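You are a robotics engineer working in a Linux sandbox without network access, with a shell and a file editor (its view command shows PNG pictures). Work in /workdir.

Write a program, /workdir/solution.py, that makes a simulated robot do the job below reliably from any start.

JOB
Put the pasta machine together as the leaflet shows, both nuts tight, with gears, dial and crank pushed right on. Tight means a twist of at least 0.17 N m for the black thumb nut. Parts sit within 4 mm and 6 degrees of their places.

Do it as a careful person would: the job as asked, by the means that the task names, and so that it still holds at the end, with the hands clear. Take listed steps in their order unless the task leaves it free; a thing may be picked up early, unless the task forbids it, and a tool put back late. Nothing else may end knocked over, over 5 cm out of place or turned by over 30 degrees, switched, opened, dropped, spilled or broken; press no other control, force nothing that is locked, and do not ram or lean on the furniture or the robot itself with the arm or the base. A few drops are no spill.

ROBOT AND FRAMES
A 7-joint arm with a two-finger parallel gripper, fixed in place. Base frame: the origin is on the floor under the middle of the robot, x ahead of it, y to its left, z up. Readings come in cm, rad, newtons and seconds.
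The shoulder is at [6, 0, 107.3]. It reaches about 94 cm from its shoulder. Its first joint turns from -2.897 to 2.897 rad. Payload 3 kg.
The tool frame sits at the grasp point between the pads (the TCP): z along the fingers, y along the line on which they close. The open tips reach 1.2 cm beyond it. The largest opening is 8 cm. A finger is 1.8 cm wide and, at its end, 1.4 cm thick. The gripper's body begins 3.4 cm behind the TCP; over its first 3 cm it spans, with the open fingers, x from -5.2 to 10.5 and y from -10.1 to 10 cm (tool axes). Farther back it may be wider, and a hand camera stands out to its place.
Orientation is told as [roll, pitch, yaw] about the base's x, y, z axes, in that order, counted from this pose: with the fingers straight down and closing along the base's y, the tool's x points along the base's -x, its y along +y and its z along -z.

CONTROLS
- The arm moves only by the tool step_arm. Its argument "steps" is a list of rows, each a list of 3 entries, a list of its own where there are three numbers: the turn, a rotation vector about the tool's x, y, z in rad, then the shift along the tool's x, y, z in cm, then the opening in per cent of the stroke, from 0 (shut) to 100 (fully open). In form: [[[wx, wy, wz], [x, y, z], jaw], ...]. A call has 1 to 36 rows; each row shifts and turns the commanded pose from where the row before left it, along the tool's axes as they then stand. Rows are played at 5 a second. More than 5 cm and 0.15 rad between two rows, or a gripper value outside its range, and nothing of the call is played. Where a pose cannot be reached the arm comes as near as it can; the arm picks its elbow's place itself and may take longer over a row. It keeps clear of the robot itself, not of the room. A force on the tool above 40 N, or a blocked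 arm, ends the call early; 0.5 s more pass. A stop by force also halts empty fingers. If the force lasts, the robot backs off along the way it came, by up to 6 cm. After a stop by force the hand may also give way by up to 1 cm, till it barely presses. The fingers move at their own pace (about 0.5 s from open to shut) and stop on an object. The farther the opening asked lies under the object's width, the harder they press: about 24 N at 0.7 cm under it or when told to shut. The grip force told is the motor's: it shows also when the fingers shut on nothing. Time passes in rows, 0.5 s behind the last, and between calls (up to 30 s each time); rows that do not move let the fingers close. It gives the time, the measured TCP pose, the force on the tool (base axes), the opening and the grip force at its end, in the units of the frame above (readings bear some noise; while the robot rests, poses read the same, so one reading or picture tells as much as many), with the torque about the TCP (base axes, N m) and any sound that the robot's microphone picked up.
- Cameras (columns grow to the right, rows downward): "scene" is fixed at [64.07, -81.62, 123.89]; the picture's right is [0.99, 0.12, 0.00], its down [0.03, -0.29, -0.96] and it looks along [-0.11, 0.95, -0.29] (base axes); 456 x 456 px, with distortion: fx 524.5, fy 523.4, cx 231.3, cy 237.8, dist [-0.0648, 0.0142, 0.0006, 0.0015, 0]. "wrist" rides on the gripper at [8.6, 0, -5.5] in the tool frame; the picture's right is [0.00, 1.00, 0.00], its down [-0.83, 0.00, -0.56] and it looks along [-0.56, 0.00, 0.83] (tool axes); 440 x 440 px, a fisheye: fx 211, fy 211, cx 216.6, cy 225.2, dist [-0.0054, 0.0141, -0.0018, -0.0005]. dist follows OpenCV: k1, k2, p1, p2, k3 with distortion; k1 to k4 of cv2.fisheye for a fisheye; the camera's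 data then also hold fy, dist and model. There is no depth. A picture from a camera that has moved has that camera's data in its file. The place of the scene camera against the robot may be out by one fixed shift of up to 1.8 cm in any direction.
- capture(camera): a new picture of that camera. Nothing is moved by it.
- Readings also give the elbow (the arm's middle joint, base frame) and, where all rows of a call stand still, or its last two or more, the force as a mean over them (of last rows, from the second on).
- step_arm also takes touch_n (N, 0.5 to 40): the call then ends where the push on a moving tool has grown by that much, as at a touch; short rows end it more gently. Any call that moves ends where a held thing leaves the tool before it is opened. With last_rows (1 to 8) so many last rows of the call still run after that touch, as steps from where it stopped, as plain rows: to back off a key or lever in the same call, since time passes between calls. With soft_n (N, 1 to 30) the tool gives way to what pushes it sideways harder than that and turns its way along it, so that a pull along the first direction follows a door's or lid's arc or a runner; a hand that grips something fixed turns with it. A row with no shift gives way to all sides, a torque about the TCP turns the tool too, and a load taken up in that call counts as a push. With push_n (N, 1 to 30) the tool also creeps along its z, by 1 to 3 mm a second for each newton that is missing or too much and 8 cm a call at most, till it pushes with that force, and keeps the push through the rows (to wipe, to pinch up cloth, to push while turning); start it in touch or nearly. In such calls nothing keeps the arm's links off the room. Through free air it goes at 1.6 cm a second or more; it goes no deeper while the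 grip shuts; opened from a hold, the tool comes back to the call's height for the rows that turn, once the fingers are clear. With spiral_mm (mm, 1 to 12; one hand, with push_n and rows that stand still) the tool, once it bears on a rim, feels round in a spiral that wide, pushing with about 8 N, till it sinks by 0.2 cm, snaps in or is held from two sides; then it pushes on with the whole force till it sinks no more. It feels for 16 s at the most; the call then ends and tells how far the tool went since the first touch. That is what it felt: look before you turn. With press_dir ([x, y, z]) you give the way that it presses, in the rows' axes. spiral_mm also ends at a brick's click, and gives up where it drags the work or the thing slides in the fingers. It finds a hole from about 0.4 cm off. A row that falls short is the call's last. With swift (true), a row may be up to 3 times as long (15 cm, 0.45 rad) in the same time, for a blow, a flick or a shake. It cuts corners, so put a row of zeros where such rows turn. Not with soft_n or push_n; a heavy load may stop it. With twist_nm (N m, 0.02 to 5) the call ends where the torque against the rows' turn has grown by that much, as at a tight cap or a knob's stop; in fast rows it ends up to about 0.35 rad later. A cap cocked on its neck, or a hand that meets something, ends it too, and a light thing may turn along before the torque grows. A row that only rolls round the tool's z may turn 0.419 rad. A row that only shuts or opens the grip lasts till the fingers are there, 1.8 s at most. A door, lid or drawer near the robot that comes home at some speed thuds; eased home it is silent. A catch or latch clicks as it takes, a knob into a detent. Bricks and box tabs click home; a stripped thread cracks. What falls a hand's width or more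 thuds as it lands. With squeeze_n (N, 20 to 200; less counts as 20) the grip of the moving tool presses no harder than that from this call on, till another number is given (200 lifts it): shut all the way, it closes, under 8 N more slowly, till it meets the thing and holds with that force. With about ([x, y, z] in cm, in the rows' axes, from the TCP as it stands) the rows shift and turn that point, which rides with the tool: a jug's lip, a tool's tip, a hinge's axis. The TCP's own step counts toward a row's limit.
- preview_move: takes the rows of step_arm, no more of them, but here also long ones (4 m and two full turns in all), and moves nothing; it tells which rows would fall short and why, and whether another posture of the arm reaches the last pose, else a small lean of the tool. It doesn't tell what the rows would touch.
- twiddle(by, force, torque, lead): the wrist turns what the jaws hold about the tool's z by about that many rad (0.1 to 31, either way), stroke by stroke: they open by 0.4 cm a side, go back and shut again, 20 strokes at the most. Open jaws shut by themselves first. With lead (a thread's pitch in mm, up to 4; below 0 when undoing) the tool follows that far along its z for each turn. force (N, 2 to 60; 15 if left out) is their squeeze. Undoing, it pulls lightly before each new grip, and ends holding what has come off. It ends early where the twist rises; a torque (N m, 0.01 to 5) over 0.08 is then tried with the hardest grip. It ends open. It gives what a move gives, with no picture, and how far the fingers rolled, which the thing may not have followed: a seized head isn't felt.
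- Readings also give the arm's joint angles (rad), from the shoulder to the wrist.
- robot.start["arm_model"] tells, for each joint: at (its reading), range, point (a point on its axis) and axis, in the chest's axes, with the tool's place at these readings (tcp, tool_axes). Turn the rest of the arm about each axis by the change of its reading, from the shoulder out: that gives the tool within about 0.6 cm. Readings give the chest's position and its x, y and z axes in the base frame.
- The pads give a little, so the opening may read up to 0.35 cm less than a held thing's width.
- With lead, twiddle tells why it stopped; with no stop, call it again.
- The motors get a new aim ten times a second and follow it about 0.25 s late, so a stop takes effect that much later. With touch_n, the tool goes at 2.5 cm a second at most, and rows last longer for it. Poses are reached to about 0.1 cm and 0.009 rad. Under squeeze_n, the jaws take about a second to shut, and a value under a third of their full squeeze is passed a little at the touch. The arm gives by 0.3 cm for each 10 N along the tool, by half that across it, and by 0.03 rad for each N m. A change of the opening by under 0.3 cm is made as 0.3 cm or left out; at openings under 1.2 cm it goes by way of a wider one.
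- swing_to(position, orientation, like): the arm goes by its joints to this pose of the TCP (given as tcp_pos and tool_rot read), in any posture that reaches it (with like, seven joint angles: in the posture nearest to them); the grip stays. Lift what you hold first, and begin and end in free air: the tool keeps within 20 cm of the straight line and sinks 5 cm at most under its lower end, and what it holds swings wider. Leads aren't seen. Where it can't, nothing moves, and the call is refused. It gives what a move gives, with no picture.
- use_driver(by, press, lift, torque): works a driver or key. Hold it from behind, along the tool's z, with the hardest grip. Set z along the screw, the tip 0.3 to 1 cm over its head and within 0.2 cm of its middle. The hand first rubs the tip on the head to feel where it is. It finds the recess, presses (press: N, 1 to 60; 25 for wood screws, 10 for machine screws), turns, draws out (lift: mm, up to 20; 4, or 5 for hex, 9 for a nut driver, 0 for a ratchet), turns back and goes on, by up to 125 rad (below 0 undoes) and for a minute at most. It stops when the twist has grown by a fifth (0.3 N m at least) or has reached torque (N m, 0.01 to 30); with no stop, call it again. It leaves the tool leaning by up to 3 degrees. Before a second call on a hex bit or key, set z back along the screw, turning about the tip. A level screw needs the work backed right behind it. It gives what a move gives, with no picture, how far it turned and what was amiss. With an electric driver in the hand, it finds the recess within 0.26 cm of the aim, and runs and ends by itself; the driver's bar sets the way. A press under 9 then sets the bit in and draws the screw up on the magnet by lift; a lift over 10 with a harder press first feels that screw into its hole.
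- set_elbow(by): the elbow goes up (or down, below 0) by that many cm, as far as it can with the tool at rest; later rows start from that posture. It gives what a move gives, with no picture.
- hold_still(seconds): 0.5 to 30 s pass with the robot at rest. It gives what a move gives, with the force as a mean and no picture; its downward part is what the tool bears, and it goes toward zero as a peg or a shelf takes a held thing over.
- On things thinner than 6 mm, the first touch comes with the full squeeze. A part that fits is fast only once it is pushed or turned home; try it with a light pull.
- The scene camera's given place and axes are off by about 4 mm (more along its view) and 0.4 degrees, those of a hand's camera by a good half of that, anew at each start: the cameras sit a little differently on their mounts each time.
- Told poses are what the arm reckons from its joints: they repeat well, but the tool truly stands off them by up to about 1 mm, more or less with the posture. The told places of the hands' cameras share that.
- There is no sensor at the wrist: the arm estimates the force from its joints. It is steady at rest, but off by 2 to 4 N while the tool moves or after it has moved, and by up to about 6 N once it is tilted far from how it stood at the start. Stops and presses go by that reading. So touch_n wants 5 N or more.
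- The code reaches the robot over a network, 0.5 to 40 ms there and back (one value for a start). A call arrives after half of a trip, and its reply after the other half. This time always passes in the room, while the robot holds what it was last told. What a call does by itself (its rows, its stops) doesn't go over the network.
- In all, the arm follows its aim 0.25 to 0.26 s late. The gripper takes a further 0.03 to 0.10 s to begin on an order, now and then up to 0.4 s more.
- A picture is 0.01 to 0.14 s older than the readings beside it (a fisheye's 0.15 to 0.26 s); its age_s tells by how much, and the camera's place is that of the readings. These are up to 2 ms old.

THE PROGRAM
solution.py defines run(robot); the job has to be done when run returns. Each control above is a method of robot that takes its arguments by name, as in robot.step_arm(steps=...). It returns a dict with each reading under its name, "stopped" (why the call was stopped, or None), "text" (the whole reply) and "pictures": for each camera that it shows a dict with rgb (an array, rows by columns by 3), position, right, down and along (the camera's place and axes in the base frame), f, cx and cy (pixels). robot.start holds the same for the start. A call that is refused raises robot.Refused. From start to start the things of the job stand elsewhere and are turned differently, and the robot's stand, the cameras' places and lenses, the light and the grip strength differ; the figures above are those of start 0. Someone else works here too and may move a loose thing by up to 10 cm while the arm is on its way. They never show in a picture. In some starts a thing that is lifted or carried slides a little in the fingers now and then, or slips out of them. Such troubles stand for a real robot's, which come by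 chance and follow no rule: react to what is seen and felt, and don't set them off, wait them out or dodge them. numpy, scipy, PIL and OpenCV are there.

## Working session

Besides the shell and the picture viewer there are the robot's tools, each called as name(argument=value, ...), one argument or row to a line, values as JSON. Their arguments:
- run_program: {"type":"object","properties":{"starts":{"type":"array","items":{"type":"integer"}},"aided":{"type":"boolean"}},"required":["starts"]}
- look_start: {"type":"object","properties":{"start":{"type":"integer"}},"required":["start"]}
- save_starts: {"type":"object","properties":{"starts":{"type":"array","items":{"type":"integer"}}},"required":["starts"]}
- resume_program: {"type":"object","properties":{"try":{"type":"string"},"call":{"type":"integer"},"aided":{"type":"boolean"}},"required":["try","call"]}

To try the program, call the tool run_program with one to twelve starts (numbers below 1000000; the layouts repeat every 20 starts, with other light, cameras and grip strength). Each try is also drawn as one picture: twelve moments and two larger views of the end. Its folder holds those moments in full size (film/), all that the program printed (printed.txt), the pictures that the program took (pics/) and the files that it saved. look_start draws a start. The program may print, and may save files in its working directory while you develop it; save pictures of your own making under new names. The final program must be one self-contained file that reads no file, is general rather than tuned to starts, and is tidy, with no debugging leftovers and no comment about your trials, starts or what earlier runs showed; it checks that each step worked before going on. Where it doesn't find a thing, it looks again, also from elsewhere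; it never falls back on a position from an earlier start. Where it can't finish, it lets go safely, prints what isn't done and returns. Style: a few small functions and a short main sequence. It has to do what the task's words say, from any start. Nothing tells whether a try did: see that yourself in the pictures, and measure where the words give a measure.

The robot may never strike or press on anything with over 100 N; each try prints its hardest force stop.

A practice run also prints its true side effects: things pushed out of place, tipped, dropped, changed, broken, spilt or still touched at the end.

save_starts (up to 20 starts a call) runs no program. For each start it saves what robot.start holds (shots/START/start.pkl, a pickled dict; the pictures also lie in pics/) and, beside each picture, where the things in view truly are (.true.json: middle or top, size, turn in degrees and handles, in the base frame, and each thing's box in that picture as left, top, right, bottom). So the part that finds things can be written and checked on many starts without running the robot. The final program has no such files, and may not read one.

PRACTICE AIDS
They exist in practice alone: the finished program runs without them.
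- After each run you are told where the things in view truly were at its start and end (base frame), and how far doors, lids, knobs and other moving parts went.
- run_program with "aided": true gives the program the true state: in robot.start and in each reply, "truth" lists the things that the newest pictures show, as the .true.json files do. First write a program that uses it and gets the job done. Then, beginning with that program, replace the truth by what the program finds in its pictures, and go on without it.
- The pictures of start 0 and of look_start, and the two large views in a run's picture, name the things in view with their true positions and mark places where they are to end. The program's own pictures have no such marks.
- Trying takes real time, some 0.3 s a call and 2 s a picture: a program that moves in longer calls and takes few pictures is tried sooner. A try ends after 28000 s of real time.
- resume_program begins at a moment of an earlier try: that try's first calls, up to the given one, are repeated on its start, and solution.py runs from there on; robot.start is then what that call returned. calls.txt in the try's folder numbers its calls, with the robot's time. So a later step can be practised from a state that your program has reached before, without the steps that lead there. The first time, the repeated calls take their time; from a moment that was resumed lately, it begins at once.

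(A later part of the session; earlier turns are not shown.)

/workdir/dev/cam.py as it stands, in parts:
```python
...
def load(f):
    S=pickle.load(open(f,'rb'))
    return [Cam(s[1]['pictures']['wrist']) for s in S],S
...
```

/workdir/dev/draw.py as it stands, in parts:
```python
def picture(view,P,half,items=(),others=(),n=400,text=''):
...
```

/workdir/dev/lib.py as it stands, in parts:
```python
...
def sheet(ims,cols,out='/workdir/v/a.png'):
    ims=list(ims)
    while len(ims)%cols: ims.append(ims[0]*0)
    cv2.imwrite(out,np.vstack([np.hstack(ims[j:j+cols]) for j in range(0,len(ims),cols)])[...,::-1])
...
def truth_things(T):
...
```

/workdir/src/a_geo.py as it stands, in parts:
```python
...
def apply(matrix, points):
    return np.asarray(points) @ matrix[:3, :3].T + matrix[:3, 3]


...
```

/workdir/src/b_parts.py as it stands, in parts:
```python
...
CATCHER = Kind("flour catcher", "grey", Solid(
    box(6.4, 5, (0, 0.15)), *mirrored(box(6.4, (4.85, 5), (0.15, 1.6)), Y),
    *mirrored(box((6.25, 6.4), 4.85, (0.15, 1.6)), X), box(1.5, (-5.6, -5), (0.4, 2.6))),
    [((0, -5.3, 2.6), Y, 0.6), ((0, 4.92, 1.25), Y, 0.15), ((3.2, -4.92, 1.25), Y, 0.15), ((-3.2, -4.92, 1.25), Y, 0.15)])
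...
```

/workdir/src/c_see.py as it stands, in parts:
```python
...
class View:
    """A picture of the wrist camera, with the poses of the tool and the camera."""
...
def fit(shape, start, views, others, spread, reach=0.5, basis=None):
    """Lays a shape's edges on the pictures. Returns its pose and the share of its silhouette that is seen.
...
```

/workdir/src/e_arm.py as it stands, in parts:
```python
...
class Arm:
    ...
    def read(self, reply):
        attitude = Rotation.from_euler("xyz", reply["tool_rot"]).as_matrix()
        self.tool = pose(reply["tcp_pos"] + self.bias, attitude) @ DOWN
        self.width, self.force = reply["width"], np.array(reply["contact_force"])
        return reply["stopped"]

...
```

```bash
cd /workdir; cat src/c_see.py src/d_find.py
```

```text
# ---------------------------------------------------------------- seeing

MOUNT = pose((8.567, 0, -5.46), np.array([[0, 1, 0], unit(np.array([-0.827, 0, -0.562])),
                                          unit(np.array([-0.562, 0, 0.827]))]).T)


def ramp(value, zero, one):
    return np.clip((value - zero) / (one - zero), 0, 1)


class View:
    """A picture of the wrist camera, with the poses of the tool and the camera."""

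    def __init__(self, picture, width, mount):
        self.rgb = picture["rgb"].astype(np.float32)
        self.focal = np.array([picture["f"], picture["fy"]])
        self.middle = np.array([picture["cx"], picture["cy"]])
        self.bend = np.r_[picture["dist"][::-1], 1]
        axes = Rotation.from_matrix(np.transpose([picture["right"], picture["down"], picture["along"]]))
        self.tool = pose(picture["position"], axes.as_matrix()) @ inv(MOUNT)
        self.camera = self.tool @ mount
        self.hand = Thing(Kind("hand", "", hand(round(max(0, width - 0.1), 1), False)), self.tool)

    @property
    def eye(self):
        return self.camera[:3, 3]

    def project(self, points):
        local = (points - self.eye) @ self.camera[:3, :3]
        angle = np.arctan2(norm(local[..., :2], axis=-1), local[..., 2])
        return unit(local[..., :2]) * (angle * np.polyval(self.bend, angle ** 2))[..., None] * self.focal + self.middle

    @cached_property
    def colours(self):
        """For each colour how surely each pixel has it, judged against the wood in the picture."""
        rgb = cv2.GaussianBlur(self.rgb, (0, 0), 0.6) + 3
        red, green, blue = rgb.transpose(2, 0, 1)
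        wood = (red > 1.6 * blue) & (green > 0.55 * red) & (green > 1.2 * blue) & (red > 90)
        red, green, blue = np.log(rgb / np.median(rgb[wood], 0) if wood.any() else rgb / 150).transpose(2, 0, 1)
        greenish, bluish = green - red, blue - green
        neutral = ramp(greenish, -0.3, -0.1) * ramp(greenish, 0.55, 0.4)
        grey, black = ramp(bluish, 0.1, 0.25) * neutral, ramp(bluish - red, 0.6, 0.9) * neutral
        return {"red": ramp(greenish, -0.1, -0.35) * ramp(bluish, -0.3, -0.1), "blue": ramp(greenish, 0.35, 0.55),
                "black": black, "grey": grey * ramp(red, -0.9, -0.6),
                "white": grey * ramp(red, -0.45, -0.2), "brass": ramp(bluish, -0.15, -0.4),
                "yellow": ramp(1.5 * greenish - bluish, 0.12, 0.3), "plain": np.maximum(black, grey),
                "wood": ramp(abs(bluish - 0.05), 0.25, 0.15) * neutral * ramp(red, -0.8, -0.6)}

    def sample(self, pixels, colour=None):
        image = self.colours[colour] if colour else self.rgb
        return cv2.remap(image, pixels.astype(np.float32), None, cv2.INTER_CUBIC)

    def covers(self, pixels):
        return (norm(pixels - self.middle, axis=-1) < 218) & (np.abs(pixels - 220).max(-1) < 214)

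    def sees(self, points, others):
        """Which points are in the picture and not behind the hand or other things."""
        keep = self.covers(self.project(points))
        sights = points - self.eye
        for other in [self.hand, *others]:
            offset = other.place - self.eye
            miss = offset - sights * np.clip(sights @ offset / dot(sights, sights), 0, 1)[:, None]
            near, back = keep & (norm(miss, axis=1) < other.shape.radius), inv(other.pose)
            if near.any():
                keep[near] = ~other.shape.hides(apply(back, self.eye), apply(back, points[near]))
        return keep

    def outline(self, shape, place, others):
        points, tangents, rim = shape.outline(apply(inv(place), self.eye))
        keep = self.sees(apply(place, points), others)
        return points[keep], tangents[keep], rim[keep]

    def edges(self, points, tangents, reach):
        """Pixel offsets to the picture's nearest edges, their change with each point, and their weights."""
        pixels = self.project(points)
        along = unit(self.project(points + 0.05 * tangents) - pixels)
        across = along[:, ::-1] * (1, -1)
        slopes = np.stack([dot(self.project(points + axis / 1000) - pixels, across) for axis in (X, Y, Z)], 1) * 1000
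        steps = np.arange(-round(3 * reach) - 2, round(3 * reach) + 3) / 2
        profile = sum(self.sample((pixels + k * along)[:, None] + steps[:, None] * across[:, None]) for k in (-1, 0, 1))
        change = norm(profile[:, 2:] - profile[:, :-2], axis=2) / 3
        before, peak, after, steps = change[:, :-2], change[:, 1:-1], change[:, 2:], steps[2:-2]
        merit = ((peak >= before) & (peak > after)) * np.sqrt(peak) * np.exp(-(steps / reach) ** 2)
        best = np.arange(len(merit)), merit.argmax(1)
        before, peak, after = before[best], peak[best], after[best]
        offsets = steps[best[1]] + np.clip((before - after) / np.minimum(before - 2 * peak + after, -1e-6), -1, 1) / 4
        return offsets, slopes, (merit[best] > 0) * peak ** 2 / (peak ** 2 + 144) / (1 + (2.5 * offsets / reach) ** 2) ** 2


def outlines(views, shape, place, others):
    pairs = [(view, view.outline(shape, place, others)) for view in views]
    return [(view, outline) for view, outline in pairs if len(outline[0]) > 8]


def edge_terms(view, outline, place, reach, *bases):
    """Edge offsets and weights of a placed outline, with their change under a small motion in each basis."""
    points = apply(place, outline[0])
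    offsets, slopes, weights = view.edges(points, outline[1] @ place[:3, :3].T, reach)
    columns = [part @ basis[:3, :3] for basis in bases for part in (slopes, np.cross(points - basis[:3, 3], slopes))]
    return np.hstack(columns), offsets, weights


def solve(terms, stiffness, drift):
    """One weighted least-squares step, held back toward zero drift."""
    change, offsets, weights = (np.concatenate(each) for each in zip(*terms))
    weighted = change.T * weights / 3
    return np.linalg.solve(weighted @ change + np.diag(stiffness), weighted @ offsets - stiffness * drift)


def fit(shape, start, views, others, spread, reach=0.5, basis=None):
    """Lays a shape's edges on the pictures. Returns its pose and the share of its silhouette that is seen.

    The spread is how far the start may be off: three shifts and three turns, in the basis.
    """
    basis = pose(start[:3, 3]) if basis is None else basis
    place, drift, seen = start, np.zeros(6), []
    for step, share in enumerate(np.linspace(1, 0, 8)):
        seen = seen if step % 4 else outlines(views, shape, place, others)
        if not seen:
            return start, 0.0
        pixels = [reach * view.focal[0] / norm(view.eye - start[:3, 3]) for view, _ in seen]
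        terms = [edge_terms(view, outline, place, 1.5 * max(1, far / 1.5) ** share, basis)
                 for (view, outline), far in zip(seen, pixels)]
        drift += solve(terms, np.array(spread, float) ** -2, drift)
        place = basis @ turn(drift[3:], drift[:3]) @ inv(basis) @ start
    rims = np.concatenate([outline[2] for _, outline in seen])
    change, _, weights = (np.concatenate(each)[rims] for each in zip(*terms))
    facing = unit(change[:, :3] @ basis[:2, :3].T)
    return place, np.trace(np.linalg.solve(facing.T @ facing + 2 * np.eye(2), facing.T * (weights > 0.12) @ facing)) / 2


def calibrate(frame, views, mount):
    """Finds the frame's pose and the camera's true mount together. Returns the mount."""
    for reach in np.geomspace(9, 1.5, 12):
        terms = [edge_terms(view, outline, frame.pose, reach, frame.pose, view.camera)
                 for view, outline in outlines(views, frame.shape, frame.pose, [])]
        error = inv(MOUNT) @ mount
        drift = np.r_[0, 0, frame.place[2] - TABLE, tipping(Z, frame.pose[:3, 2]) @ frame.pose[:3, :3],
                      -error[:3, 3], -rotvec(error)]
        step = solve(terms, np.array([2, 2, 0.1, 0.003, 0.003, 0.2] + [0.3] * 3 + [0.007] * 3) ** -2, drift)
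        frame.pose = frame.pose @ turn(step[3:6], step[:3])
        mount = mount @ turn(-step[9:], -step[6:9])
        for view in views:
            view.camera = view.tool @ mount
    return mount


# ---------------------------------------------------------------- finding

CELL = 0.25


class Chart:
    """The colours of a square of the table from above, blended from views; near views count most."""

    def __init__(self, views, centre, half, height=BOARD + 1.2):
        steps = np.arange(-half, half, CELL)
        self.views, self.grid = views, np.stack(np.meshgrid(centre[0] + steps, centre[1] + steps, height), -1)[:, :, 0]
        self.pixels = [view.project(self.grid) for view in views]
        rays = [self.grid - view.eye for view in views]
        weights = np.array([view.covers(pixels) * (unit(ray) @ view.tool[:3, 2] > 0.4) * (30 / norm(ray, axis=-1)) ** 8
                            for view, pixels, ray in zip(views, self.pixels, rays)], np.float32)
        self.weights = weights / (weights.sum(0) + 1e-6)

    def __getitem__(self, colour):
        return sum(weight * view.sample(pixels, colour)
                   for view, pixels, weight in zip(self.views, self.pixels, self.weights))


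def template(shape, attitude):
    """A filter that answers to a shape's footprint in one colour, with other colours round it."""
    half = int(shape.radius / CELL) + 8
    inside = np.zeros((2 * half + 1,) * 2, np.uint8)
    for piece in shape.pieces:
        corners = (apply(attitude, piece)[:, :2] / CELL + half) * 16
        cv2.fillConvexPoly(inside, cv2.convexHull(corners.astype(np.int32)), 1, shift=4)
    gap = cv2.distanceTransform(1 - inside, cv2.DIST_L2, 3) * CELL
    around = (gap > 0.5) & (gap < 1.4)
    return (inside / inside.sum() - around / around.sum()).astype(np.float32)


def resting(kind, up, heading, place):
    """The kind's pose on a level surface at the place."""
    attitude = turn(Z * heading) @ turn(tipping(up, Z))
    return pose(place - Z * apply(attitude, kind.shape.corners)[:, 2].min()) @ attitude


def guesses(kind, up, chart, others, count):
    """Yields the poses at which the kind's footprint matches the chart best."""
    colours = chart[kind.colour]
    headings = np.linspace(0, 2 * np.pi, 8 * int(2 + kind.shape.radius), endpoint=False)
    best, index = np.full(colours.shape, -1.0), np.zeros(colours.shape, int)
    for number, heading in enumerate(headings):
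        match = cv2.filter2D(colours, -1, template(kind.shape, resting(kind, up, heading, 0) * (1, 1, 1, 0)))
        index[match > best], best = number, np.maximum(best, match)
    while count and best.max() > 0.15:
        peak = np.unravel_index(best.argmax(), best.shape)
        best[norm(chart.grid - chart.grid[peak], axis=-1) < 2.5] = -1
        starts = [resting(kind, up, headings[index[peak]] + extra, np.r_[chart.grid[peak][:2], height])
                  for extra in np.arange(0, 6.2, np.pi / 2 if kind.shape.radius < 3 else np.pi)
                  for height in ([TABLE] if kind is FRAME else [TABLE + 0.2, BOARD + 0.4])]
        if all(overlap(Thing(kind, starts[-1]), other) < 0.5 for other in others):
            count -= 1
            yield starts


def nearest(views, place, count=3):
    seeing = [view for view in views if view.covers(view.project(place))]
    return sorted(seeing, key=lambda view: norm(view.eye - place))[:count]


def tint(thing, views, others):
    """The share of a thing's picture that has its colour."""
    points = apply(thing.pose, np.vstack([0.3 * piece.mean(0) + 0.7 * piece for piece in thing.shape.pieces]))
    shares = [view.sample(view.project(points)[None], thing.kind.colour)[0][view.sees(points, others)] for view in views]
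    return np.concatenate([[0], *shares]).mean()


def overlap(one, two):
    """How deep two things reach into each other (negative: the gap between them)."""
    gap = norm(one.place - two.place) - one.shape.radius - two.shape.radius
    if gap > 1:
        return -gap
    return max(a.shape.depth(apply(inv(a.pose) @ b.pose, b.shape.skin)).max() for a, b in ((one, two), (two, one)))


def on_wood(thing, views):
    """The share of a ring round a thing that shows bare wood."""
    ring = apply(pose(np.r_[thing.place[:2], BOARD]), rod(Z, [0], thing.shape.radius + 1))
    return np.mean([view.sample(view.project(ring)[None], "wood") for view in views] or [0])


def examine(kind, start, views, others, facing):
    """Fits a part near a pose and scores it; it scores more upright, on the table and facing the usual way."""
    views = nearest(views, start[:3, 3])
    lean = 0.15 if kind.shape.radius < 5 else 0.02
    place, edges = fit(kind.shape, start, views, others, [0.5, 0.5, 0.5, lean, lean, 0.15], 0.6)
    thing = Thing(kind, place)
    sunk = max(0, TABLE - 0.2 - apply(place, kind.shape.corners)[:, 2].min())
    unusual = 0.02 * norm(tipping(place[2, :3], Z)) + 0.04 * (1 - place[:3, 0] @ facing) * (kind not in LOOSE)
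    looks = min(1, 0.3 + 1.4 * tint(thing, views, others)) * min(1, 0.5 + 1.5 * on_wood(thing, views))
    thing.score = edges * looks - sunk - unusual
    return thing


def best(things):
    return max(things, key=lambda thing: thing.score)


def polish(thing, views, others, facing):
    """Fits again from poses round the thing's, for as long as that helps."""
    for step in (1.2, 0.5):
        for _ in range(3):
            moves = [pose(step * way) for way in (*thing.pose[:3, :3].T, *-thing.pose[:3, :3].T)]
            moves += [turn(Z * sign * step / (1 + thing.shape.radius)) for sign in (-1, 0, 1)]
            starts = [pose(thing.place) @ move @ pose(-thing.place) @ thing.pose for move in moves]
            before, thing = thing.score, best([thing] + [examine(thing.kind, start, views, others, facing)
                                                         for start in starts])
            if thing.score < before + 0.04:
                break
    return thing


def apart(thing, others):
    return all(overlap(thing, other) < 0.15 and norm(thing.place - other.place) > 1.5 for other in others)


def search(kind, chart, others, facing, count=1):
    """The best matches for a kind in the chart, apart from all known things."""
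    groups = [starts for up in kind.ups for starts in guesses(kind, up, chart, others, count + 2)]
    matches = [best(examine(kind, start, chart.views, others, facing) for start in starts) for starts in groups]
    found = []
    while len(found) < count and (matches := [thing for thing in matches if thing.score > 0.15]):
        matches.sort(key=lambda thing: -thing.score)
        rivals = [thing for thing in matches[:4] if thing.score > matches[0].score - 0.25]
        winner = best(polish(thing, chart.views, others + found, facing) for thing in rivals)
        if winner.score > 0.33 and apart(winner, others + found):
            found.append(winner)
        matches = [thing for thing in matches if apart(thing, [winner]) and (winner in found or thing is not rivals[0])]
    return found


def find_leaflet(chart, frame, parts):
    """The leaflet as an obstacle: a wall that leans back from the near edge of the largest white sheet."""
    local = apply(inv(frame.pose), chart.grid)
    paper = ((chart["white"] > 0.5) & (local[..., 1] > 10) & (abs(local[..., 0]) < 50)).astype(np.uint8)
    for part in parts:
        paper[norm(chart.grid - part.place, axis=-1) < min(7.5, part.shape.radius)] = 0
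    sheets = cv2.findContours(cv2.morphologyEx(paper, cv2.MORPH_CLOSE, np.ones((5, 5))), cv2.RETR_EXTERNAL, 2)[0]
    if not sheets or max(map(cv2.contourArea, sheets)) * CELL ** 2 < 250:
        return []
    columns, rows = cv2.approxPolyDP(cv2.convexHull(max(sheets, key=cv2.contourArea)), 6, True)[:, 0].T
    corners = chart.grid[rows, columns] * (1, 1, 0) + Z * TABLE
    a, b = max(zip(corners, np.roll(corners, -1, 0)), key=lambda edge: (edge[1] - edge[0]) @ frame.pose[:3, 0])
    wall = np.vstack([box(norm(b - a) / 2 + 1, (0, 25), (0, 0.1)), box(norm(b - a) / 2 + 1, (16, 25), (28, 29))])
    return [Thing(Kind("leaflet", "white", Solid(wall, spacing=0.5)),
                  turn(Z * np.arctan2(*(b - a)[1::-1]), (a + b) / 2))]
```

```bash
cd /workdir; cat src/e_arm.py src/f_plan.py src/g_steps.py src/h_job.py
```

```text
# ---------------------------------------------------------------- moving

SHOULDER = np.array([6, 0, 107.3])
DOWN = pose(rotation=np.diag([-1.0, 1, -1]))
OVERHEAD = TABLE + 15.2     # above this the hand clears all things but the leaflet
TOUCH = 8


def polar(tool):
    """A tool pose as range, bearing, height, wrist roll and lean; straight lines in these suit the arm."""
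    x, y, z = tool[:3, 3] - SHOULDER
    bearing, lean = np.arctan2(y, x), tipping(-Z, tool[:3, 2])
    heading = rotvec(turn(-lean) @ tool @ DOWN)[2]
    roll = (heading - bearing + 0.75 * np.pi) % (2 * np.pi) - 0.75 * np.pi
    return np.r_[np.hypot(x, y), bearing, z, roll, apply(turn(-Z * bearing), lean)]


def cartesian(values):
    span, bearing, z, roll = values[:4]
    return turn(Z * bearing, SHOULDER) @ turn(values[4:], (span, 0, z)) @ turn(Z * roll) @ DOWN


def divided(poses, stride):
    """The path through the poses in steps that one row may take."""
    path = [poses[0]]
    for start, end in zip(poses, poses[1:]):
        move = inv(start) @ end
        shift, spin = move[:3, 3], rotvec(move)
        count = int(max(norm(shift) / stride, norm(spin) / 0.14)) + 1
        path += [start @ turn(spin * share, shift * share) for share in np.arange(1, count + 1) / count]
    return path


class Arm:
    """Moves the tool and the fingers, and keeps the newest readings."""

    def __init__(self, robot):
        self.robot, self.mount, self.bias = robot, MOUNT, np.zeros(3)
        self.read(robot.start)
        self.opening = self.width

    def read(self, reply):
        attitude = Rotation.from_euler("xyz", reply["tool_rot"]).as_matrix()
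        self.tool = pose(reply["tcp_pos"] + self.bias, attitude) @ DOWN
        self.width, self.force = reply["width"], np.array(reply["contact_force"])
        return reply["stopped"]

    def look(self):
        view = View(self.robot.capture(camera="wrist")["pictures"]["wrist"], self.width, self.mount)
        self.bias, self.tool = self.bias + view.tool[:3, 3] - self.tool[:3, 3], view.tool
        return view

    def follow(self, poses, stride=4.0, **options):
        """Moves through the poses and comes to rest. Returns why it was stopped, if it was."""
        path = divided([self.tool, *poses, poses[-1], poses[-1]], stride)
        moves = [inv(start) @ end for start, end in zip(path, path[1:])]
        rows = [[rotvec(move).tolist(), move[:3, 3].tolist(), float(min(100, self.opening / 0.08))] for move in moves]
        for first in range(0, len(rows), 36):
            if stopped := self.read(self.robot.step_arm(steps=rows[first:first + 36], **options)):
                return stopped

    def feel(self, goal, force=TOUCH, stride=1.0):
        """Moves straight on till it arrives or touches. Returns how far short it is."""
        self.follow([goal], stride, touch_n=force)
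        return norm(goal[:3, 3] - self.tool[:3, 3])

    def reach(self, goal):
        if self.feel(goal) > 0.4:
            raise Setback("something is in the way")

    def shift(self, vector, stride=1.0):
        return self.follow([pose(vector) @ self.tool], stride)

    def jaws(self, opening):
        self.opening = opening
        self.follow([self.tool] * 3)

    def travel(self, goal, load=np.zeros((0, 3))):
        """Goes up, across and gently down to the goal; the load is the corners of what it holds."""
        start, end = polar(self.tool), polar(goal)
        size = abs(end - start) @ (1 / 4, 20, 1 / 4, 7.5, 7.5, 7.5, 7.5)
        arc = [cartesian(start + (end - start) * share) for share in np.linspace(0, 1, int(size / 1.3) + 2)]
        points = np.vstack([hand(8).corners, load])
        height = max(OVERHEAD - (points @ tool[2, :3]).min() for tool in arc)
        arc = [pose(Z * max(0, height - tool[2, 3])) @ tool for tool in arc]
        stopped = self.follow(arc)
        if stopped or norm(arc[-1][:3, 3] - self.tool[:3, 3]) > 1.5:
            raise Setback(stopped or "the arm can't get there")
        if norm(goal[:3, 3] - self.tool[:3, 3]) > 1:
            self.reach(goal)


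# ---------------------------------------------------------------- choosing grips

@dataclass(eq=False)
class Grip:
    tool: np.ndarray    # the tool's pose in the part's frame
    width: float
    cost: float


@dataclass
class Plan:
    grip: Grip
    start: np.ndarray   # the part's pose now, or a twin of it
    end: np.ndarray     # the part's pose when let go
    room: float         # the free space round the fingers at the start


def gripper(tool, width):
    return Thing(Kind("hand", "", hand(round(width, 1))), tool)


@lru_cache(None)
def grips(kind):
    """All ways to pinch a part without touching the rest of it."""
    found, part = [], Thing(kind, pose())
    for (point, across, width), spin, flip, bite in product(kind.pinches, spun(Y), HALF_TURN, (0.9, 0.6, 0.4)):
        tool = turn(tipping(Y, across), point) @ spin @ flip @ pose(Z * (bite - 1.2))
        unusual = 0.05 * norm(np.subtract(point, kind.pinches[0][0])) + 0.3 * (width != kind.pinches[0][2])
        if overlap(gripper(tool, width + 0.3), part) < -0.07:
            found.append(Grip(tool, width, unusual + 1.2 * (0.9 - bite) ** 2))
    return found


def effort(tools, steepest=1.15):
    """How awkward tool poses are for the arm; endless where it can't take them."""
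    place, x, z = tools[..., :3, 3] - SHOULDER, tools[..., :3, 0], tools[..., :3, 2]
    outward = unit(place * (1, 1, 0))
    ahead = unit(outward - z * dot(outward, z)[..., None])
    wrist = place - 20.7 * z - 8.8 * ahead
    roll = (np.arctan2(dot(np.cross(ahead, x), z), -dot(ahead, x)) + 0.75 * np.pi) % (2 * np.pi) - 1.0 * np.pi
    sideways = abs(dot(z, np.cross(Z, outward)))
    lean = np.arccos(np.clip(-z[..., 2], -1, 1))
    margin = np.min([(71.5 - norm(wrist, axis=-1)) / 6, (norm(wrist[..., :2], axis=-1) - 18) / 10,
                     (2.8 - abs(roll) - 0.5 * sideways) / 0.6], 0)
    return np.where((margin > 0) & (lean < steepest), lean ** 2 + 0.6 * np.maximum(0, 1 - margin) ** 2, np.inf)


def room(tool, width, way, obstacles, floor):
    """The least free space round the opened hand at a pose, as it draws back, and along a way."""
    least = 1.0
    for shift in (0 * Z, -1.5 * tool[:3, 2], way / 2, way, -4 * tool[:3, 2]):
        opened = gripper(pose(shift) @ tool, width + 0.6)
        heights = apply(opened.pose, opened.shape.corners)[:, 2]
        fingers = opened.shape.corners[:, 2] > -1
        least = min(least, heights[fingers].min() - floor + 0.1, heights[~fingers].min() - BOARD)
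        for other in obstacles:
            if least > 0.07 and norm(other.place - tool[:3, 3]) < other.shape.radius + 18:
                least = min(least, -overlap(opened, other))
    return least


def cheapest(estimates, actual):
    """The lowest actual cost with its details, trying only options whose low estimate could win."""
    lowest = (np.inf,)
    for number in np.argsort(estimates):
        if estimates[number] >= lowest[0]:
            break
        lowest = min(lowest, actual(number), key=lambda option: option[0])
    return lowest


def plan(part, ends, way, obstacles, steepest=1.15, fees=0):
    """The best grip that can both take the part and leave it at one of the end poses, or None."""
    options = grips(part.kind)
    held = np.array([grip.tool for grip in options])[:, None]
    starts = part.pose @ np.array(part.kind.twins)
    floor = min(BOARD, apply(part.pose, part.shape.corners)[:, 2].min())
    taking, leaving = effort(starts @ held), effort(np.array(ends) @ held, steepest) + fees

    def roomiest(grip, places, efforts, way, floor):
        def actual(number):
            free = room(places[number] @ grip.tool, grip.width, way, obstacles, floor)
            return efforts[number] + (0.05 / free - 0.05 if free > 0.07 else np.inf), places[number], free
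        return cheapest(efforts, actual)

    def actual(number):
        grip = options[number]
        take = roomiest(grip, starts, taking[number], 3 * Z, floor)
        leave = roomiest(grip, ends, leaving[number], way, TABLE) if take[0] < np.inf else take
        return (grip.cost + take[0] + leave[0], Plan(grip, take[1], leave[1], take[2])) if leave[0] < np.inf else leave

    choice = cheapest(taking.min(1) + leaving.min(1) + [grip.cost for grip in options], actual)
    return choice[1] if choice[0] < np.inf else None


# ---------------------------------------------------------------- the leaflet's steps

@dataclass
class Step:
    kind: Kind
    seat: tuple         # where the part belongs in the frame
    way: np.ndarray     # from there to just clear of what it slides into
    force: float = 10   # the push that takes it home
    slack: tuple = (0,)     # how far short of its seat it may be let go


STEPS = [
    Step(CATCHER, (0, -3.6, 1.2), 4.2 * Z),
    Step(WIPER, (0, 1.8, 5), 1.5 * Z), Step(WIPER, (0, -1.8, 5), 1.5 * Z),
    Step(LOWER, (-7.8, 0, 6.33), 5.3 * Z), Step(LOWER, (7.8, 0, 6.33), 5.3 * Z),
    Step(ROLLER, (0, -1.35, 7.6), 1.4 * Z), Step(ROLLER, (0, 1.35, 7.6), 1.4 * Z, slack=(0, 0.55)),
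    Step(UPPER, (-7.8, 0, 8.84), 2.8 * Z), Step(UPPER, (7.8, 0, 8.84), 2.8 * Z),
    Step(COVER, (0, 0, 10.4), 2.4 * Z),
    Step(NUT, (7.8, -4.1, 11.5), 1.8 * Z), Step(NUT, (-7.8, 4.1, 11.5), 1.8 * Z),
    Step(HOPPER, (0, 0, 11.94), 1.1 * Z),
    Step(GEAR, (9.7, 1.35, 7.6), 2.9 * X, 25, (0, 0.5, 1, 1.55)), Step(GEAR, (9.7, -1.35, 7.6), 2.9 * X, 25, (0, 0.5, 1, 1.55)),
    Step(DIAL, (-10, 1.35, 7.6), -2.9 * X, 25, (0, 0.5, 1, 1.55)), Step(CRANK, (-12.5, -1.35, 7.6), -2.9 * X, 25, (0, 0.5, 1, 1.55)),
]


# ---------------------------------------------------------------- the work

def viewpoint(eye, heading, pitch=0):
    """The tool pose that puts the camera at the eye, as nearly as the arm's reach allows."""
    attitude = turn(Z * heading) @ turn(Y * pitch) @ DOWN
    values = polar(pose(eye - apply(attitude, MOUNT[:3, 3])) @ attitude)
    values[0], values[3] = np.clip(values[0], 32, 74), np.clip(values[3], -1.8, 3.4)
    return cartesian(values)


def bearing(place):
    return np.arctan2(*(place - SHOULDER)[1::-1])


class Bench:
    """What is known of the things on the table, and the work on them."""

    def __init__(self, robot):
        self.robot, self.arm = robot, Arm(robot)
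        self.frame, self.mounted, self.loose, self.fixed = None, [], [], []
        self.hold = None    # the held part's pose in the tool frame

    def others(self, *parts):
        return [thing for thing in [self.frame, *self.mounted, *self.loose, *self.fixed] if thing not in parts]

    def glance(self, eye, heading, pitch=0):
        self.arm.opening = 8
        self.arm.travel(viewpoint(eye, heading, pitch))
        return self.arm.look()

    def frame_glance(self, eye, heading, pitch=0):
        return self.glance(apply(self.frame.pose, eye), rotvec(self.frame.pose)[2] + heading * DEGREE, pitch)

    def find_frame(self):
        """Finds the frame, and on it the camera's true mount."""
        views = [self.arm.look()]
        for heading in (0, 0.9, -0.9, 0.45, None):
            found = search(FRAME, Chart(views, SHOULDER + 30 * X, 65), [], 0 * X)
            if found:
                break
            if heading is None:
                raise Setback("the frame is not in sight")
            views.append(self.glance(apply(turn(Z * heading, SHOULDER), (32, 0, 5)), heading))
        place = found[0].place
        outward = unit((place - SHOULDER) * (1, 1, 0))
        views = [self.glance(place + 32 * Z - back * outward, bearing(place)) for back in (16, 4)]
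        self.frame = (search(FRAME, Chart(views, place, 20), [], 0 * X) or found)[0]
        self.frame.pose = resting(FRAME, Z, rotvec(self.frame.pose)[2], np.r_[self.frame.place[:2], TABLE])
        if self.frame.pose[:3, 1] @ outward < 0:
            self.frame.pose = self.frame.pose @ turn(Z * np.pi)
        views += [self.frame_glance((-3, -1, 25), 20, 0.35), self.frame_glance((0, -16, 21), 90, -0.45),
                  self.frame_glance((3, 0, 25), 180, 0.35)]
        self.arm.mount = calibrate(self.frame, views, self.arm.mount)

    def survey(self):
        """Looks the table over and finds all parts that are not yet mounted."""
        spots = [(x, -20) for x in (0, -21, -42)] + [(x, 3) for x in (-42, -21, 0, 21, 42)] + [(42, -20), (21, -20)]
        chart = Chart([self.frame_glance((x, y, 28), 90) for x, y in spots], self.frame.place, 60)
        self.loose = []
        for kind, count in STOCK.items():
            wanted = count - sum(part.kind is kind for part in self.mounted)
            self.loose += search(kind, chart, self.others(), self.frame.pose[:3, 0], wanted)
            if kind is HOPPER and not self.fixed:
                self.fixed = find_leaflet(chart, self.frame, self.loose)
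        self.chart = chart
        self.fixed += [Thing(Kind("stand", "", Solid(*part.kind.fixture)), part.pose)
                       for part in self.loose if part.kind.fixture]

    def locate(self, part):
        """Looks closely for a part where it was last seen. Returns the views."""
        heading = bearing(part.place)
        views = [self.glance(apply(turn(Z * heading, part.place * (1, 1, 0)), (back, side, TABLE + 22.5)), heading)
                 for back, side in ((-13, -7), (-3, 7))]
        found = search(part.kind, Chart(views, part.place, 12 + part.shape.radius), self.others(part),
                       self.frame.pose[:3, 0])
        if not found:
            raise Setback(f"the {part.kind.name} is not where it was")
        part.pose = found[0].pose
        return views

    def plan_seat(self, part, step):
        spins = spun(X) if part.kind is CRANK else part.kind.twins
        ends = [self.frame.pose @ pose(step.seat + short * unit(step.way)) @ spin
                for short in step.slack for spin in spins]
        fees = np.repeat(step.slack, len(spins)) * 0.5
        steepest = 0.01 if part.kind is NUT else 1.0
        return plan(part, ends, self.frame.pose[:3, :3] @ step.way, self.others(part), steepest, fees)

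    def take(self, part, plan, views):
        """Grips a part as planned and lifts it."""
        arm, grip = self.arm, plan.grip
        arm.opening = min(8, grip.width + 0.6 + min(1.4, 2 * max(0, plan.room - 0.3)))
        arm.travel(plan.start @ grip.tool @ pose(-4 * Z))
        views = [*views, arm.look()]
        part.pose, _ = fit(part.shape, plan.start, views, self.others(part), [0.15] * 3 + [0.02] * 3, 0.3)
        arm.reach(part.pose @ grip.tool @ pose(-0.8 * Z))
        arm.reach(part.pose @ grip.tool)
        arm.jaws(0)
        if not -0.45 < arm.width - grip.width < 0.2:
            raise Setback(f"the {part.kind.name} is not in the fingers")
        self.hold = inv(grip.tool)
        arm.shift(3 * Z)

    def track(self, part):
        """Measures the held part and the frame in one picture."""
        view = self.arm.look()
        start = view.tool @ self.hold
        part.pose, score = fit(part.shape, start, [view], self.others(part), [0.2, 0.03, 0.2, 0.015, 0.06, 0.015],
                               0.4, view.tool)
        self.hold = inv(view.tool) @ part.pose
        self.refit_frame([view], part)

    def refit_frame(self, views, *hiding):
        start = self.frame.pose
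        place, score = fit(FRAME.shape, start, views, self.mounted + list(hiding), [0.2, 0.2, 0.05, 0.002, 0.002, 0.02], 0.4)
        for thing in [self.frame, *self.mounted]:
            thing.pose = place @ inv(start) @ thing.pose

    def align(self, part, spot):
        """Brings the held part to a pose in the frame, by eye."""
        self.arm.reach(self.frame.pose @ spot @ inv(self.hold))
        for _ in range(4):
            self.track(part)
            error = apply(inv(self.frame.pose @ spot) @ part.pose, part.shape.corners) - part.shape.corners
            if abs(error).max() < 0.07:
                break
            self.arm.reach(self.frame.pose @ spot @ inv(self.hold))

    def insert(self, part, plan, step):
        """Carries the held part to the frame and slides it in."""
        arm, out = self.arm, unit(step.way)
        end = inv(self.frame.pose) @ plan.end
        short = (end[:3, 3] - step.seat) @ out
        entry = pose(step.way - short * out) @ end
        arm.travel(self.frame.pose @ pose(2.3 * out) @ entry @ inv(self.hold), apply(self.hold, part.shape.corners))
        self.track(part)
        self.align(part, entry)
        beyond = 0 if short else 0.5
        left = arm.feel(self.frame.pose @ pose(-beyond * out) @ end @ inv(self.hold), step.force, 0.3) - beyond
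        return left

    def let_go(self, part, width):
        part.pose, self.hold = self.arm.tool @ self.hold, None
        self.arm.jaws(min(8, width + 0.7))
        self.arm.feel(self.arm.tool @ pose(-4 * Z))

    def install(self, step):
        part = next(part for part in self.loose if part.kind is step.kind)
        views = self.locate(part)
        plan = self.plan_seat(part, step)
        self.take(part, plan, views)
        left = self.insert(part, plan, step)
        return part, plan, left
```

```bash
cd /workdir; cat dev/build.sh dev/hooks.py dev/x2.py dev/draw.py dev/lib.py; ls runs/011_start23 runs/011_start23/*/ | head -80; cat runs/011_start23/log.txt | cut -c1-250 | tail -70
```

```text
#!/bin/bash
# usage: build.sh [extra files...]
cd /workdir; cat src/[a-y]_*.py "$@" > solution.py; python3 -m py_compile solution.py
import pickle,time,traceback
np.set_printoptions(suppress=True,precision=2,linewidth=200)
LOG=open('log.txt','w'); NCALL=[0]; VIEWS=[]; PICS=[]
def log(*a): print(*a,file=LOG,flush=True)
class Spy:
    def __init__(s,r): s.r=r; s.start=r.start; s.Refused=r.Refused; s.truth=r.start.get('truth')
    def __getattr__(s,n):
        def call(**k):
            d=getattr(s.r,n)(**k); NCALL[0]+=1
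            if d.get('truth'): s.truth=d['truth']
            if n=='capture': VIEWS.append((NCALL[0],{a:b for a,b in d['pictures']['wrist'].items()},s.width,d.get('truth')))
            elif n=='step_arm':
                s.width=d['width']; snd=[x for x in d['text'].split('\n') if 'sound' in x.lower() or 'heard' in x.lower()]
                log('   %d t%.0f'%(NCALL[0],d['clock']),len(k['steps']),k.get('touch_n',''),np.array(d['tcp_pos']),'F',np.array(d['contact_force']),'w',d['width'],d['grasp_force'],d['stopped'] or '',*snd)
            else: log('   %d'%NCALL[0],n,k,d['text'].replace('\n','; ')[:600])
            return d
        return call
    width=8
def wrap(cls,name,after):
    f=getattr(cls,name)
    def g(self,*a,**k):
        r=f(self,*a,**k); after(self,r,*a,**k); return r
    setattr(cls,name,g)
def ang(M): return np.degrees(rotvec(M)).round(1)
def snap(view,P,half,items,others,text): PICS.append(picture(view,P,half,items,others,320,'%d %s'%(NCALL[0],text)))
LAST=[None]
wrap(Arm,'look',lambda s,r:LAST.__setitem__(0,r))
def _track(s,r,part):
    L=inv(s.frame.pose)@part.pose
    log(' track',part.kind.name,L[:3,3],ang(L),'hold',s.hold[:3,3],'frame',s.frame.place)
    snap(LAST[0],part.place,part.shape.radius*.8+2.5,[(part.shape,part.pose),(FRAME.shape,s.frame.pose)],s.mounted,'track')
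wrap(Bench,'track',_track)
def _loc(s,r,part):
    log(' locate',part.kind.name,part.place,'tilt',np.degrees(np.arccos(part.pose[2,2].clip(-1,1))).round())
    snap(r[-1],part.place,part.shape.radius+1.5,[(part.shape,part.pose)],[],'locate')
wrap(Bench,'locate',_loc)
def _plan(s,r,part,step):
    if r is None: return log(' plan NONE',part.kind.name)
    a,L=r.start@r.grip.tool,inv(s.frame.pose)@r.end@r.grip.tool
    log(' plan',part.kind.name,'w',r.grip.width,'tcp in part',r.grip.tool[:3,3],'picktilt %.0f room %.2f'%(np.degrees(np.arccos(min(1,-a[2,2]))),r.room),'lean',np.degrees(np.arcsin(-L[:2,2])).round(),'cam',L[:2,0].round(),'end',(inv(s.frame.pose)@r.end)[:3,3])
wrap(Bench,'plan_seat',_plan)
wrap(Bench,'survey',lambda s,r:log(' survey',[(t.kind.name[:5],round(float(t.score),2)) for t in s.loose],[t.kind.name for t in s.fixed][:1]))
wrap(Bench,'find_frame',lambda s,r:log(' frame',s.frame.place,ang(s.frame.pose),'D',(inv(MOUNT)@s.arm.mount)[:3,3]))
def dump(bench):
    for i in range(0,len(PICS),20):
        ims=PICS[i:i+20]; ims+=[ims[0]*0]*(-len(ims)%5)
        cv2.imwrite('sheet%d.jpg'%(i//20),np.vstack([np.hstack(ims[j:j+5]) for j in range(0,len(ims),5)])[...,::-1])
    pickle.dump(dict(views=VIEWS,mount=bench.arm.mount,frame=bench.frame and bench.frame.pose),open('views.pkl','wb'))
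def run(robot):
    b=Bench(Spy(robot))
    try:
        b.find_frame(); b.survey()
        for step in STEPS[:10]:
            log('STEP',step.kind.name,NCALL[0])
            part,pl,left=b.install(step); log(' left',left)
            b.let_go(part,pl.grip.width); b.loose.remove(part); b.mounted.append(part)
            part.pose,sc=fit(part.shape,part.pose,[b.arm.look()],b.others(part),[.2]*3+[.03]*3); L=inv(b.frame.pose)@part.pose; log(' final',L[:3,3],ang(L),sc)
            snap(LAST[0],part.place,part.shape.radius*.8+2.5,[(part.shape,part.pose)],b.others(part),'done')
    except Exception: log(traceback.format_exc()); print(traceback.format_exc()[-300:])
    dump(b)
def picture(view,P,half,items=(),others=(),n=400,text=''):
    "upright pinhole view at P with outlines of items [(shape,pose)]"
    P=np.asarray(P,float); d=P-view.eye; L=norm(d); d=d/L
    r=-view.camera[:3,0]; r=unit(r-d*(r@d)); dn=np.cross(d,r)
    a=(np.arange(n)-(n-1)/2)*2*half/n
    im=np.ascontiguousarray(np.clip(view.sample(view.project(P+a[None,:,None]*r+a[:,None,None]*dn)),0,255).astype(np.uint8))
    for k,(shape,T) in enumerate(items):
        q=apply(T,view.outline(shape,T,others if k==0 else list(others)+[Thing(Kind('','',items[0][0]),items[0][1])])[0])-view.eye
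        for u,v in np.stack([q@r,q@dn],-1)*(L/(q@d))[:,None]*n/(2*half)+(n-1)/2:
            if 0<=u<n and 0<=v<n: cv2.circle(im,(int(u*16),int(v*16)),12,[(0,255,0),(0,255,255),(255,0,255)][k%3],-1,cv2.LINE_AA,4)
    cv2.putText(im,text,(4,15),0,.5,(0,0,0),3); cv2.putText(im,text,(4,15),0,.5,(255,255,255),1)
    return im
import glob,pickle,time,sys
for _f in sorted(glob.glob('/workdir/src/[a-y]_*.py')): exec(compile(open(_f).read(),_f,'exec'))
np.set_printoptions(suppress=True,precision=3,linewidth=170)
def sheet(ims,cols,out='/workdir/v/a.png'):
    ims=list(ims)
    while len(ims)%cols: ims.append(ims[0]*0)
    cv2.imwrite(out,np.vstack([np.hstack(ims[j:j+cols]) for j in range(0,len(ims),cols)])[...,::-1])
exec(open('/workdir/dev/draw.py').read())
KINDS={'pasta machine frame':FRAME,'flour catcher':CATCHER,'roller wiper':WIPER,'pasta roller':ROLLER,'roller cover':COVER,'feed hopper':HOPPER,'brass gear':GEAR,'thickness dial':DIAL,'pasta crank':CRANK,'lower bearing':LOWER,'upper bearing':UPPER}
def truth_things(T):
    out=[]
    for t in T:
        k=KINDS.get(t['name'])
        if k is None: continue
        yaw=t['yaw']+{ROLLER:90,GEAR:180,DIAL:180,CRANK:90}.get(k,0)
        P=turn(Z*yaw*DEGREE,t['centre'])@pose({FRAME:(0,0,-6.1),CATCHER:(0,.3,-1.3),CRANK:(0,-2.4,0)}.get(k,(0,0,0)))
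        th=Thing(k,P); th.tilt=t['tilt']; out.append(th)
    return out
def why(p,ends,way,obs,F,steepest=1.15):
    import collections
    floor=min(BOARD,apply(p.pose,p.shape.corners)[:,2].min())
    for label,places,w,fl in (('take',p.pose@np.array(p.kind.twins),3*Z,floor),('leave',np.array(ends),way,TABLE)):
        rows=[]
        for gi,g in enumerate(grips(p.kind)):
            for P in places:
                T=P@g.tool; lean=np.degrees(np.arccos(np.clip(-T[2,2],-1,1)))
                if lean<62: rows.append((lean+g.cost*30,gi,T,g))
        rows.sort(key=lambda r:r[0]); out=[]
        for c,gi,T,g in rows[:why.n]:
            e=effort(T); L=inv(F)@T; worst=min([(room(T,g.width,w,[o],fl-9),o.kind.name[:5]) for o in obs]+[(room(T,g.width,w,[],fl),'floor')])
            out.append('g%d l%s c%s e%.1f %.2f %s'%(gi,np.degrees(np.arcsin(-L[:2,2])).round().astype(int),L[:2,0].round().astype(int),e,*worst))
        print('   ',label,'; '.join(out))
why.n=8
runs/011_start23:
calls.txt
film
film.png
log.txt
pics
printed.txt
sheet0.jpg
solution.py
views.pkl

runs/011_start23/film/:
00_0s.png
01_6s.png
02_15s.png
03_24s.png
04_32s.png
05_38s.png
06_43s.png
07_51s.png
08_88s.png
09_97s.png
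10_104s.png
11_107s.png

runs/011_start23/pics/:
000_scene.json
000_scene.png
000_wrist.json
000_wrist.png
001_wrist.json
001_wrist.png
004_wrist.json
004_wrist.png
006_wrist.json
006_wrist.png
009_wrist.json
009_wrist.png
011_wrist.json
011_wrist.png
014_wrist.json
014_wrist.png
016_wrist.json
016_wrist.png
019_wrist.json
019_wrist.png
021_wrist.json
021_wrist.png
024_wrist.json
024_wrist.png
026_wrist.json
026_wrist.png
029_wrist.json
029_wrist.png
031_wrist.json
031_wrist.png
033_wrist.json
033_wrist.png
036_wrist.json
036_wrist.png
038_wrist.json
038_wrist.png
041_wrist.json
041_wrist.png
043_wrist.json
043_wrist.png
047_wrist.json
047_wrist.png
   2 t6 12  [ 45.43  27.21 101.23] F [ 1.5 -1.   0.6] w 8.0 0.0 
   4 t9 9  [ 55.31  34.06 101.24] F [ 3.2 -0.6 -0.3] w 8.0 0.0 
   6 t15 15  [54.64 30.2  91.36] F [3.5 0.8 0. ] w 8.0 0.1 
   8 t19 18  [47.66 27.3  94.34] F [ 2.8  0.7 -0.3] w 8.0 0.2 
   10 t24 20  [49.58 33.69 92.29] F [ 2.3 -1.   0.3] w 8.0 0.2 
 frame [51.73 31.73 74.47] [  0.1  -0.  -44.8] D [ 0.17 -0.18  0.12]
   12 t29 19  [43.63 23.5  96.99] F [ 2.4  1.4 -0.4] w 8.0 0.0 
   14 t32 14  [28.74 38.37 96.93] F [1.6 0.3 0. ] w 8.0 0.0 
   16 t35 13  [13.86 53.09 96.94] F [ 1.4 -0.5 -2.4] w 8.0 0.0 
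   18 t38 11  [30.1  69.44 96.85] F [ 1.2 -0.6 -1.2] w 8.0 0.1 
   20 t41 11  [45.05 54.77 96.95] F [ 2.2 -0.5 -2. ] w 8.0 0.0 
   22 t43 10  [59.85 39.78 97.02] F [ 2.3 -0.3 -0.4] w 8.0 0.1 
   24 t46 11  [74.81 25.07 96.9 ] F [ 2.5 -1.  -1.6] w 8.0 0.1 
   26 t48 8  [79.46  8.97 96.94] F [1.4 1.3 0. ] w 8.0 0.0 
   28 t51 9  [73.47 -6.02 96.97] F [ 1.3 -2.   0.3] w 8.0 0.0 
   30 t54 12  [58.55  8.65 96.94] F [ 1.1  0.1 -0.7] w 8.0 0.0 
 survey [('flour', 0.85), ('cover', 0.81), ('rolle', 0.84), ('rolle', 0.8), ('hoppe', 0.66), ('dial', 0.85), ('crank', 0.81), ('wiper', 0.84), ('wiper', 0.83), ('gear', 0.64), ('gear', 0.58), ('lower', 0.86), ('lower', 0.78), ('upper', 0.83), ('upper
STEP flour catcher 31
   32 t88 19  [60.37 44.55 91.47] F [ 0.9 -1.   1.1] w 8.0 0.1 
   34 t90 8  [53.66 56.47 91.53] F [ 3.6  0.1 -0.3] w 8.0 0.0 
 locate flour catcher [58.85 52.69 75.04] tilt 0.0
 plan flour catcher w 0.6 tcp in part [-0.16 -5.3   3.18] picktilt 15 room 0.56 lean [-15.  -0.] cam [1. 0.] end [-0.  -3.6  1.2]
   36 t97 18  [54.33 49.66 91.48] F [ 4.6 -1.2  1.5] w 1.72 0.0 
   37 t101 12 8 [54.34 49.64 82.02] F [ 1.5 -0.7 -1.7] w 1.72 0.2 
   39 t104 6 8 [54.89 49.14 78.86] F [1.3 0.2 0. ] w 1.72 0.0 
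   40 t105 3 8 [55.01 48.94 78.1 ] F [ 1.2 -1.9 -0.3] w 1.72 0.0 
   41 t107 5  [55.01 48.95 78.12] F [ 0.3 -2.9  0.8] w 0.84 30.6 
Traceback (most recent call last):
  File "solution.py", line 956, in run
    part,pl,left=b.install(step); log(' left',left)
                 ~~~~~~~~~^^^^^^
  File "solution.py", line 885, in install
    self.take(part, plan, views)
    ~~~~~~~~~^^^^^^^^^^^^^^^^^^^
  File "solution.py", line 834, in take
    raise Setback(f"the {part.kind.name} is not in the fingers")
<run_path>.Setback: the flour catcher is not in the fingers
```

View /workdir/runs/011_start23/sheet0.jpg

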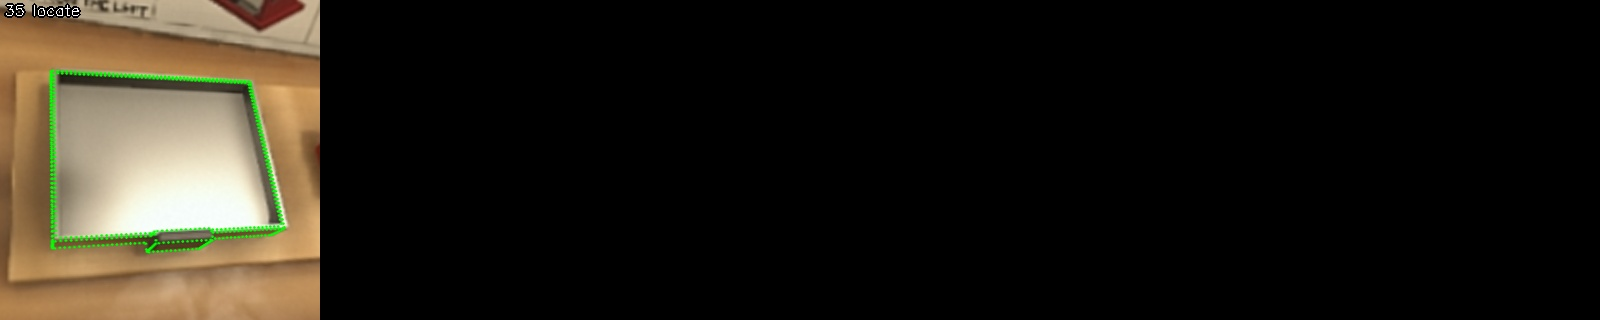

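```bash
cd /workdir; cat >> dev/lib.py <<'E'
def load_views(run):
    D=pickle.load(open(run+'/views.pkl','rb'))
    return {n:View(p,w,D['mount']) for n,p,w,t in D['views']},{n:t for n,p,w,t in D['views']},D
E
cat > dev/u1.py <<'E'
exec(open('/workdir/dev/lib.py').read())
V,T,D=load_views('runs/011_start23')
print(list(V))
c=[t for t in truth_things(T[33]) if t.kind is CATCHER][0]
print([t for t in T[33] if 'catcher' in t['name']])
vs=[V[33],V[35],V[38]]
P,s=fit(c.shape,c.pose,vs,[],[.5]*3+[.02]*3); print(P[:3,3],c.place,s)
h=apply(P,(0,-5.3,1.5))
sheet([picture(v,h,3,[],n=400) for v in vs]+[picture(v,h,3,[(c.shape,P)],n=400) for v in vs],3)
E
OMP_NUM_THREADS=1 python3 dev/u1.py
```

```text
[1, 3, 5, 7, 9, 11, 13, 15, 17, 19, 21, 23, 25, 27, 29, 31, 33, 35, 38]
[{'name': 'flour catcher', 'centre': [58.7, 52.3, 76.6], 'size': [12.8, 10.6, 2.6], 'yaw': -45.0, 'tilt': 0, 'foot_top_z': [75.3, 77.9]}]
[58.875 52.64  75.117] [58.912 52.512 75.3  ] 0.6512450221917032
```

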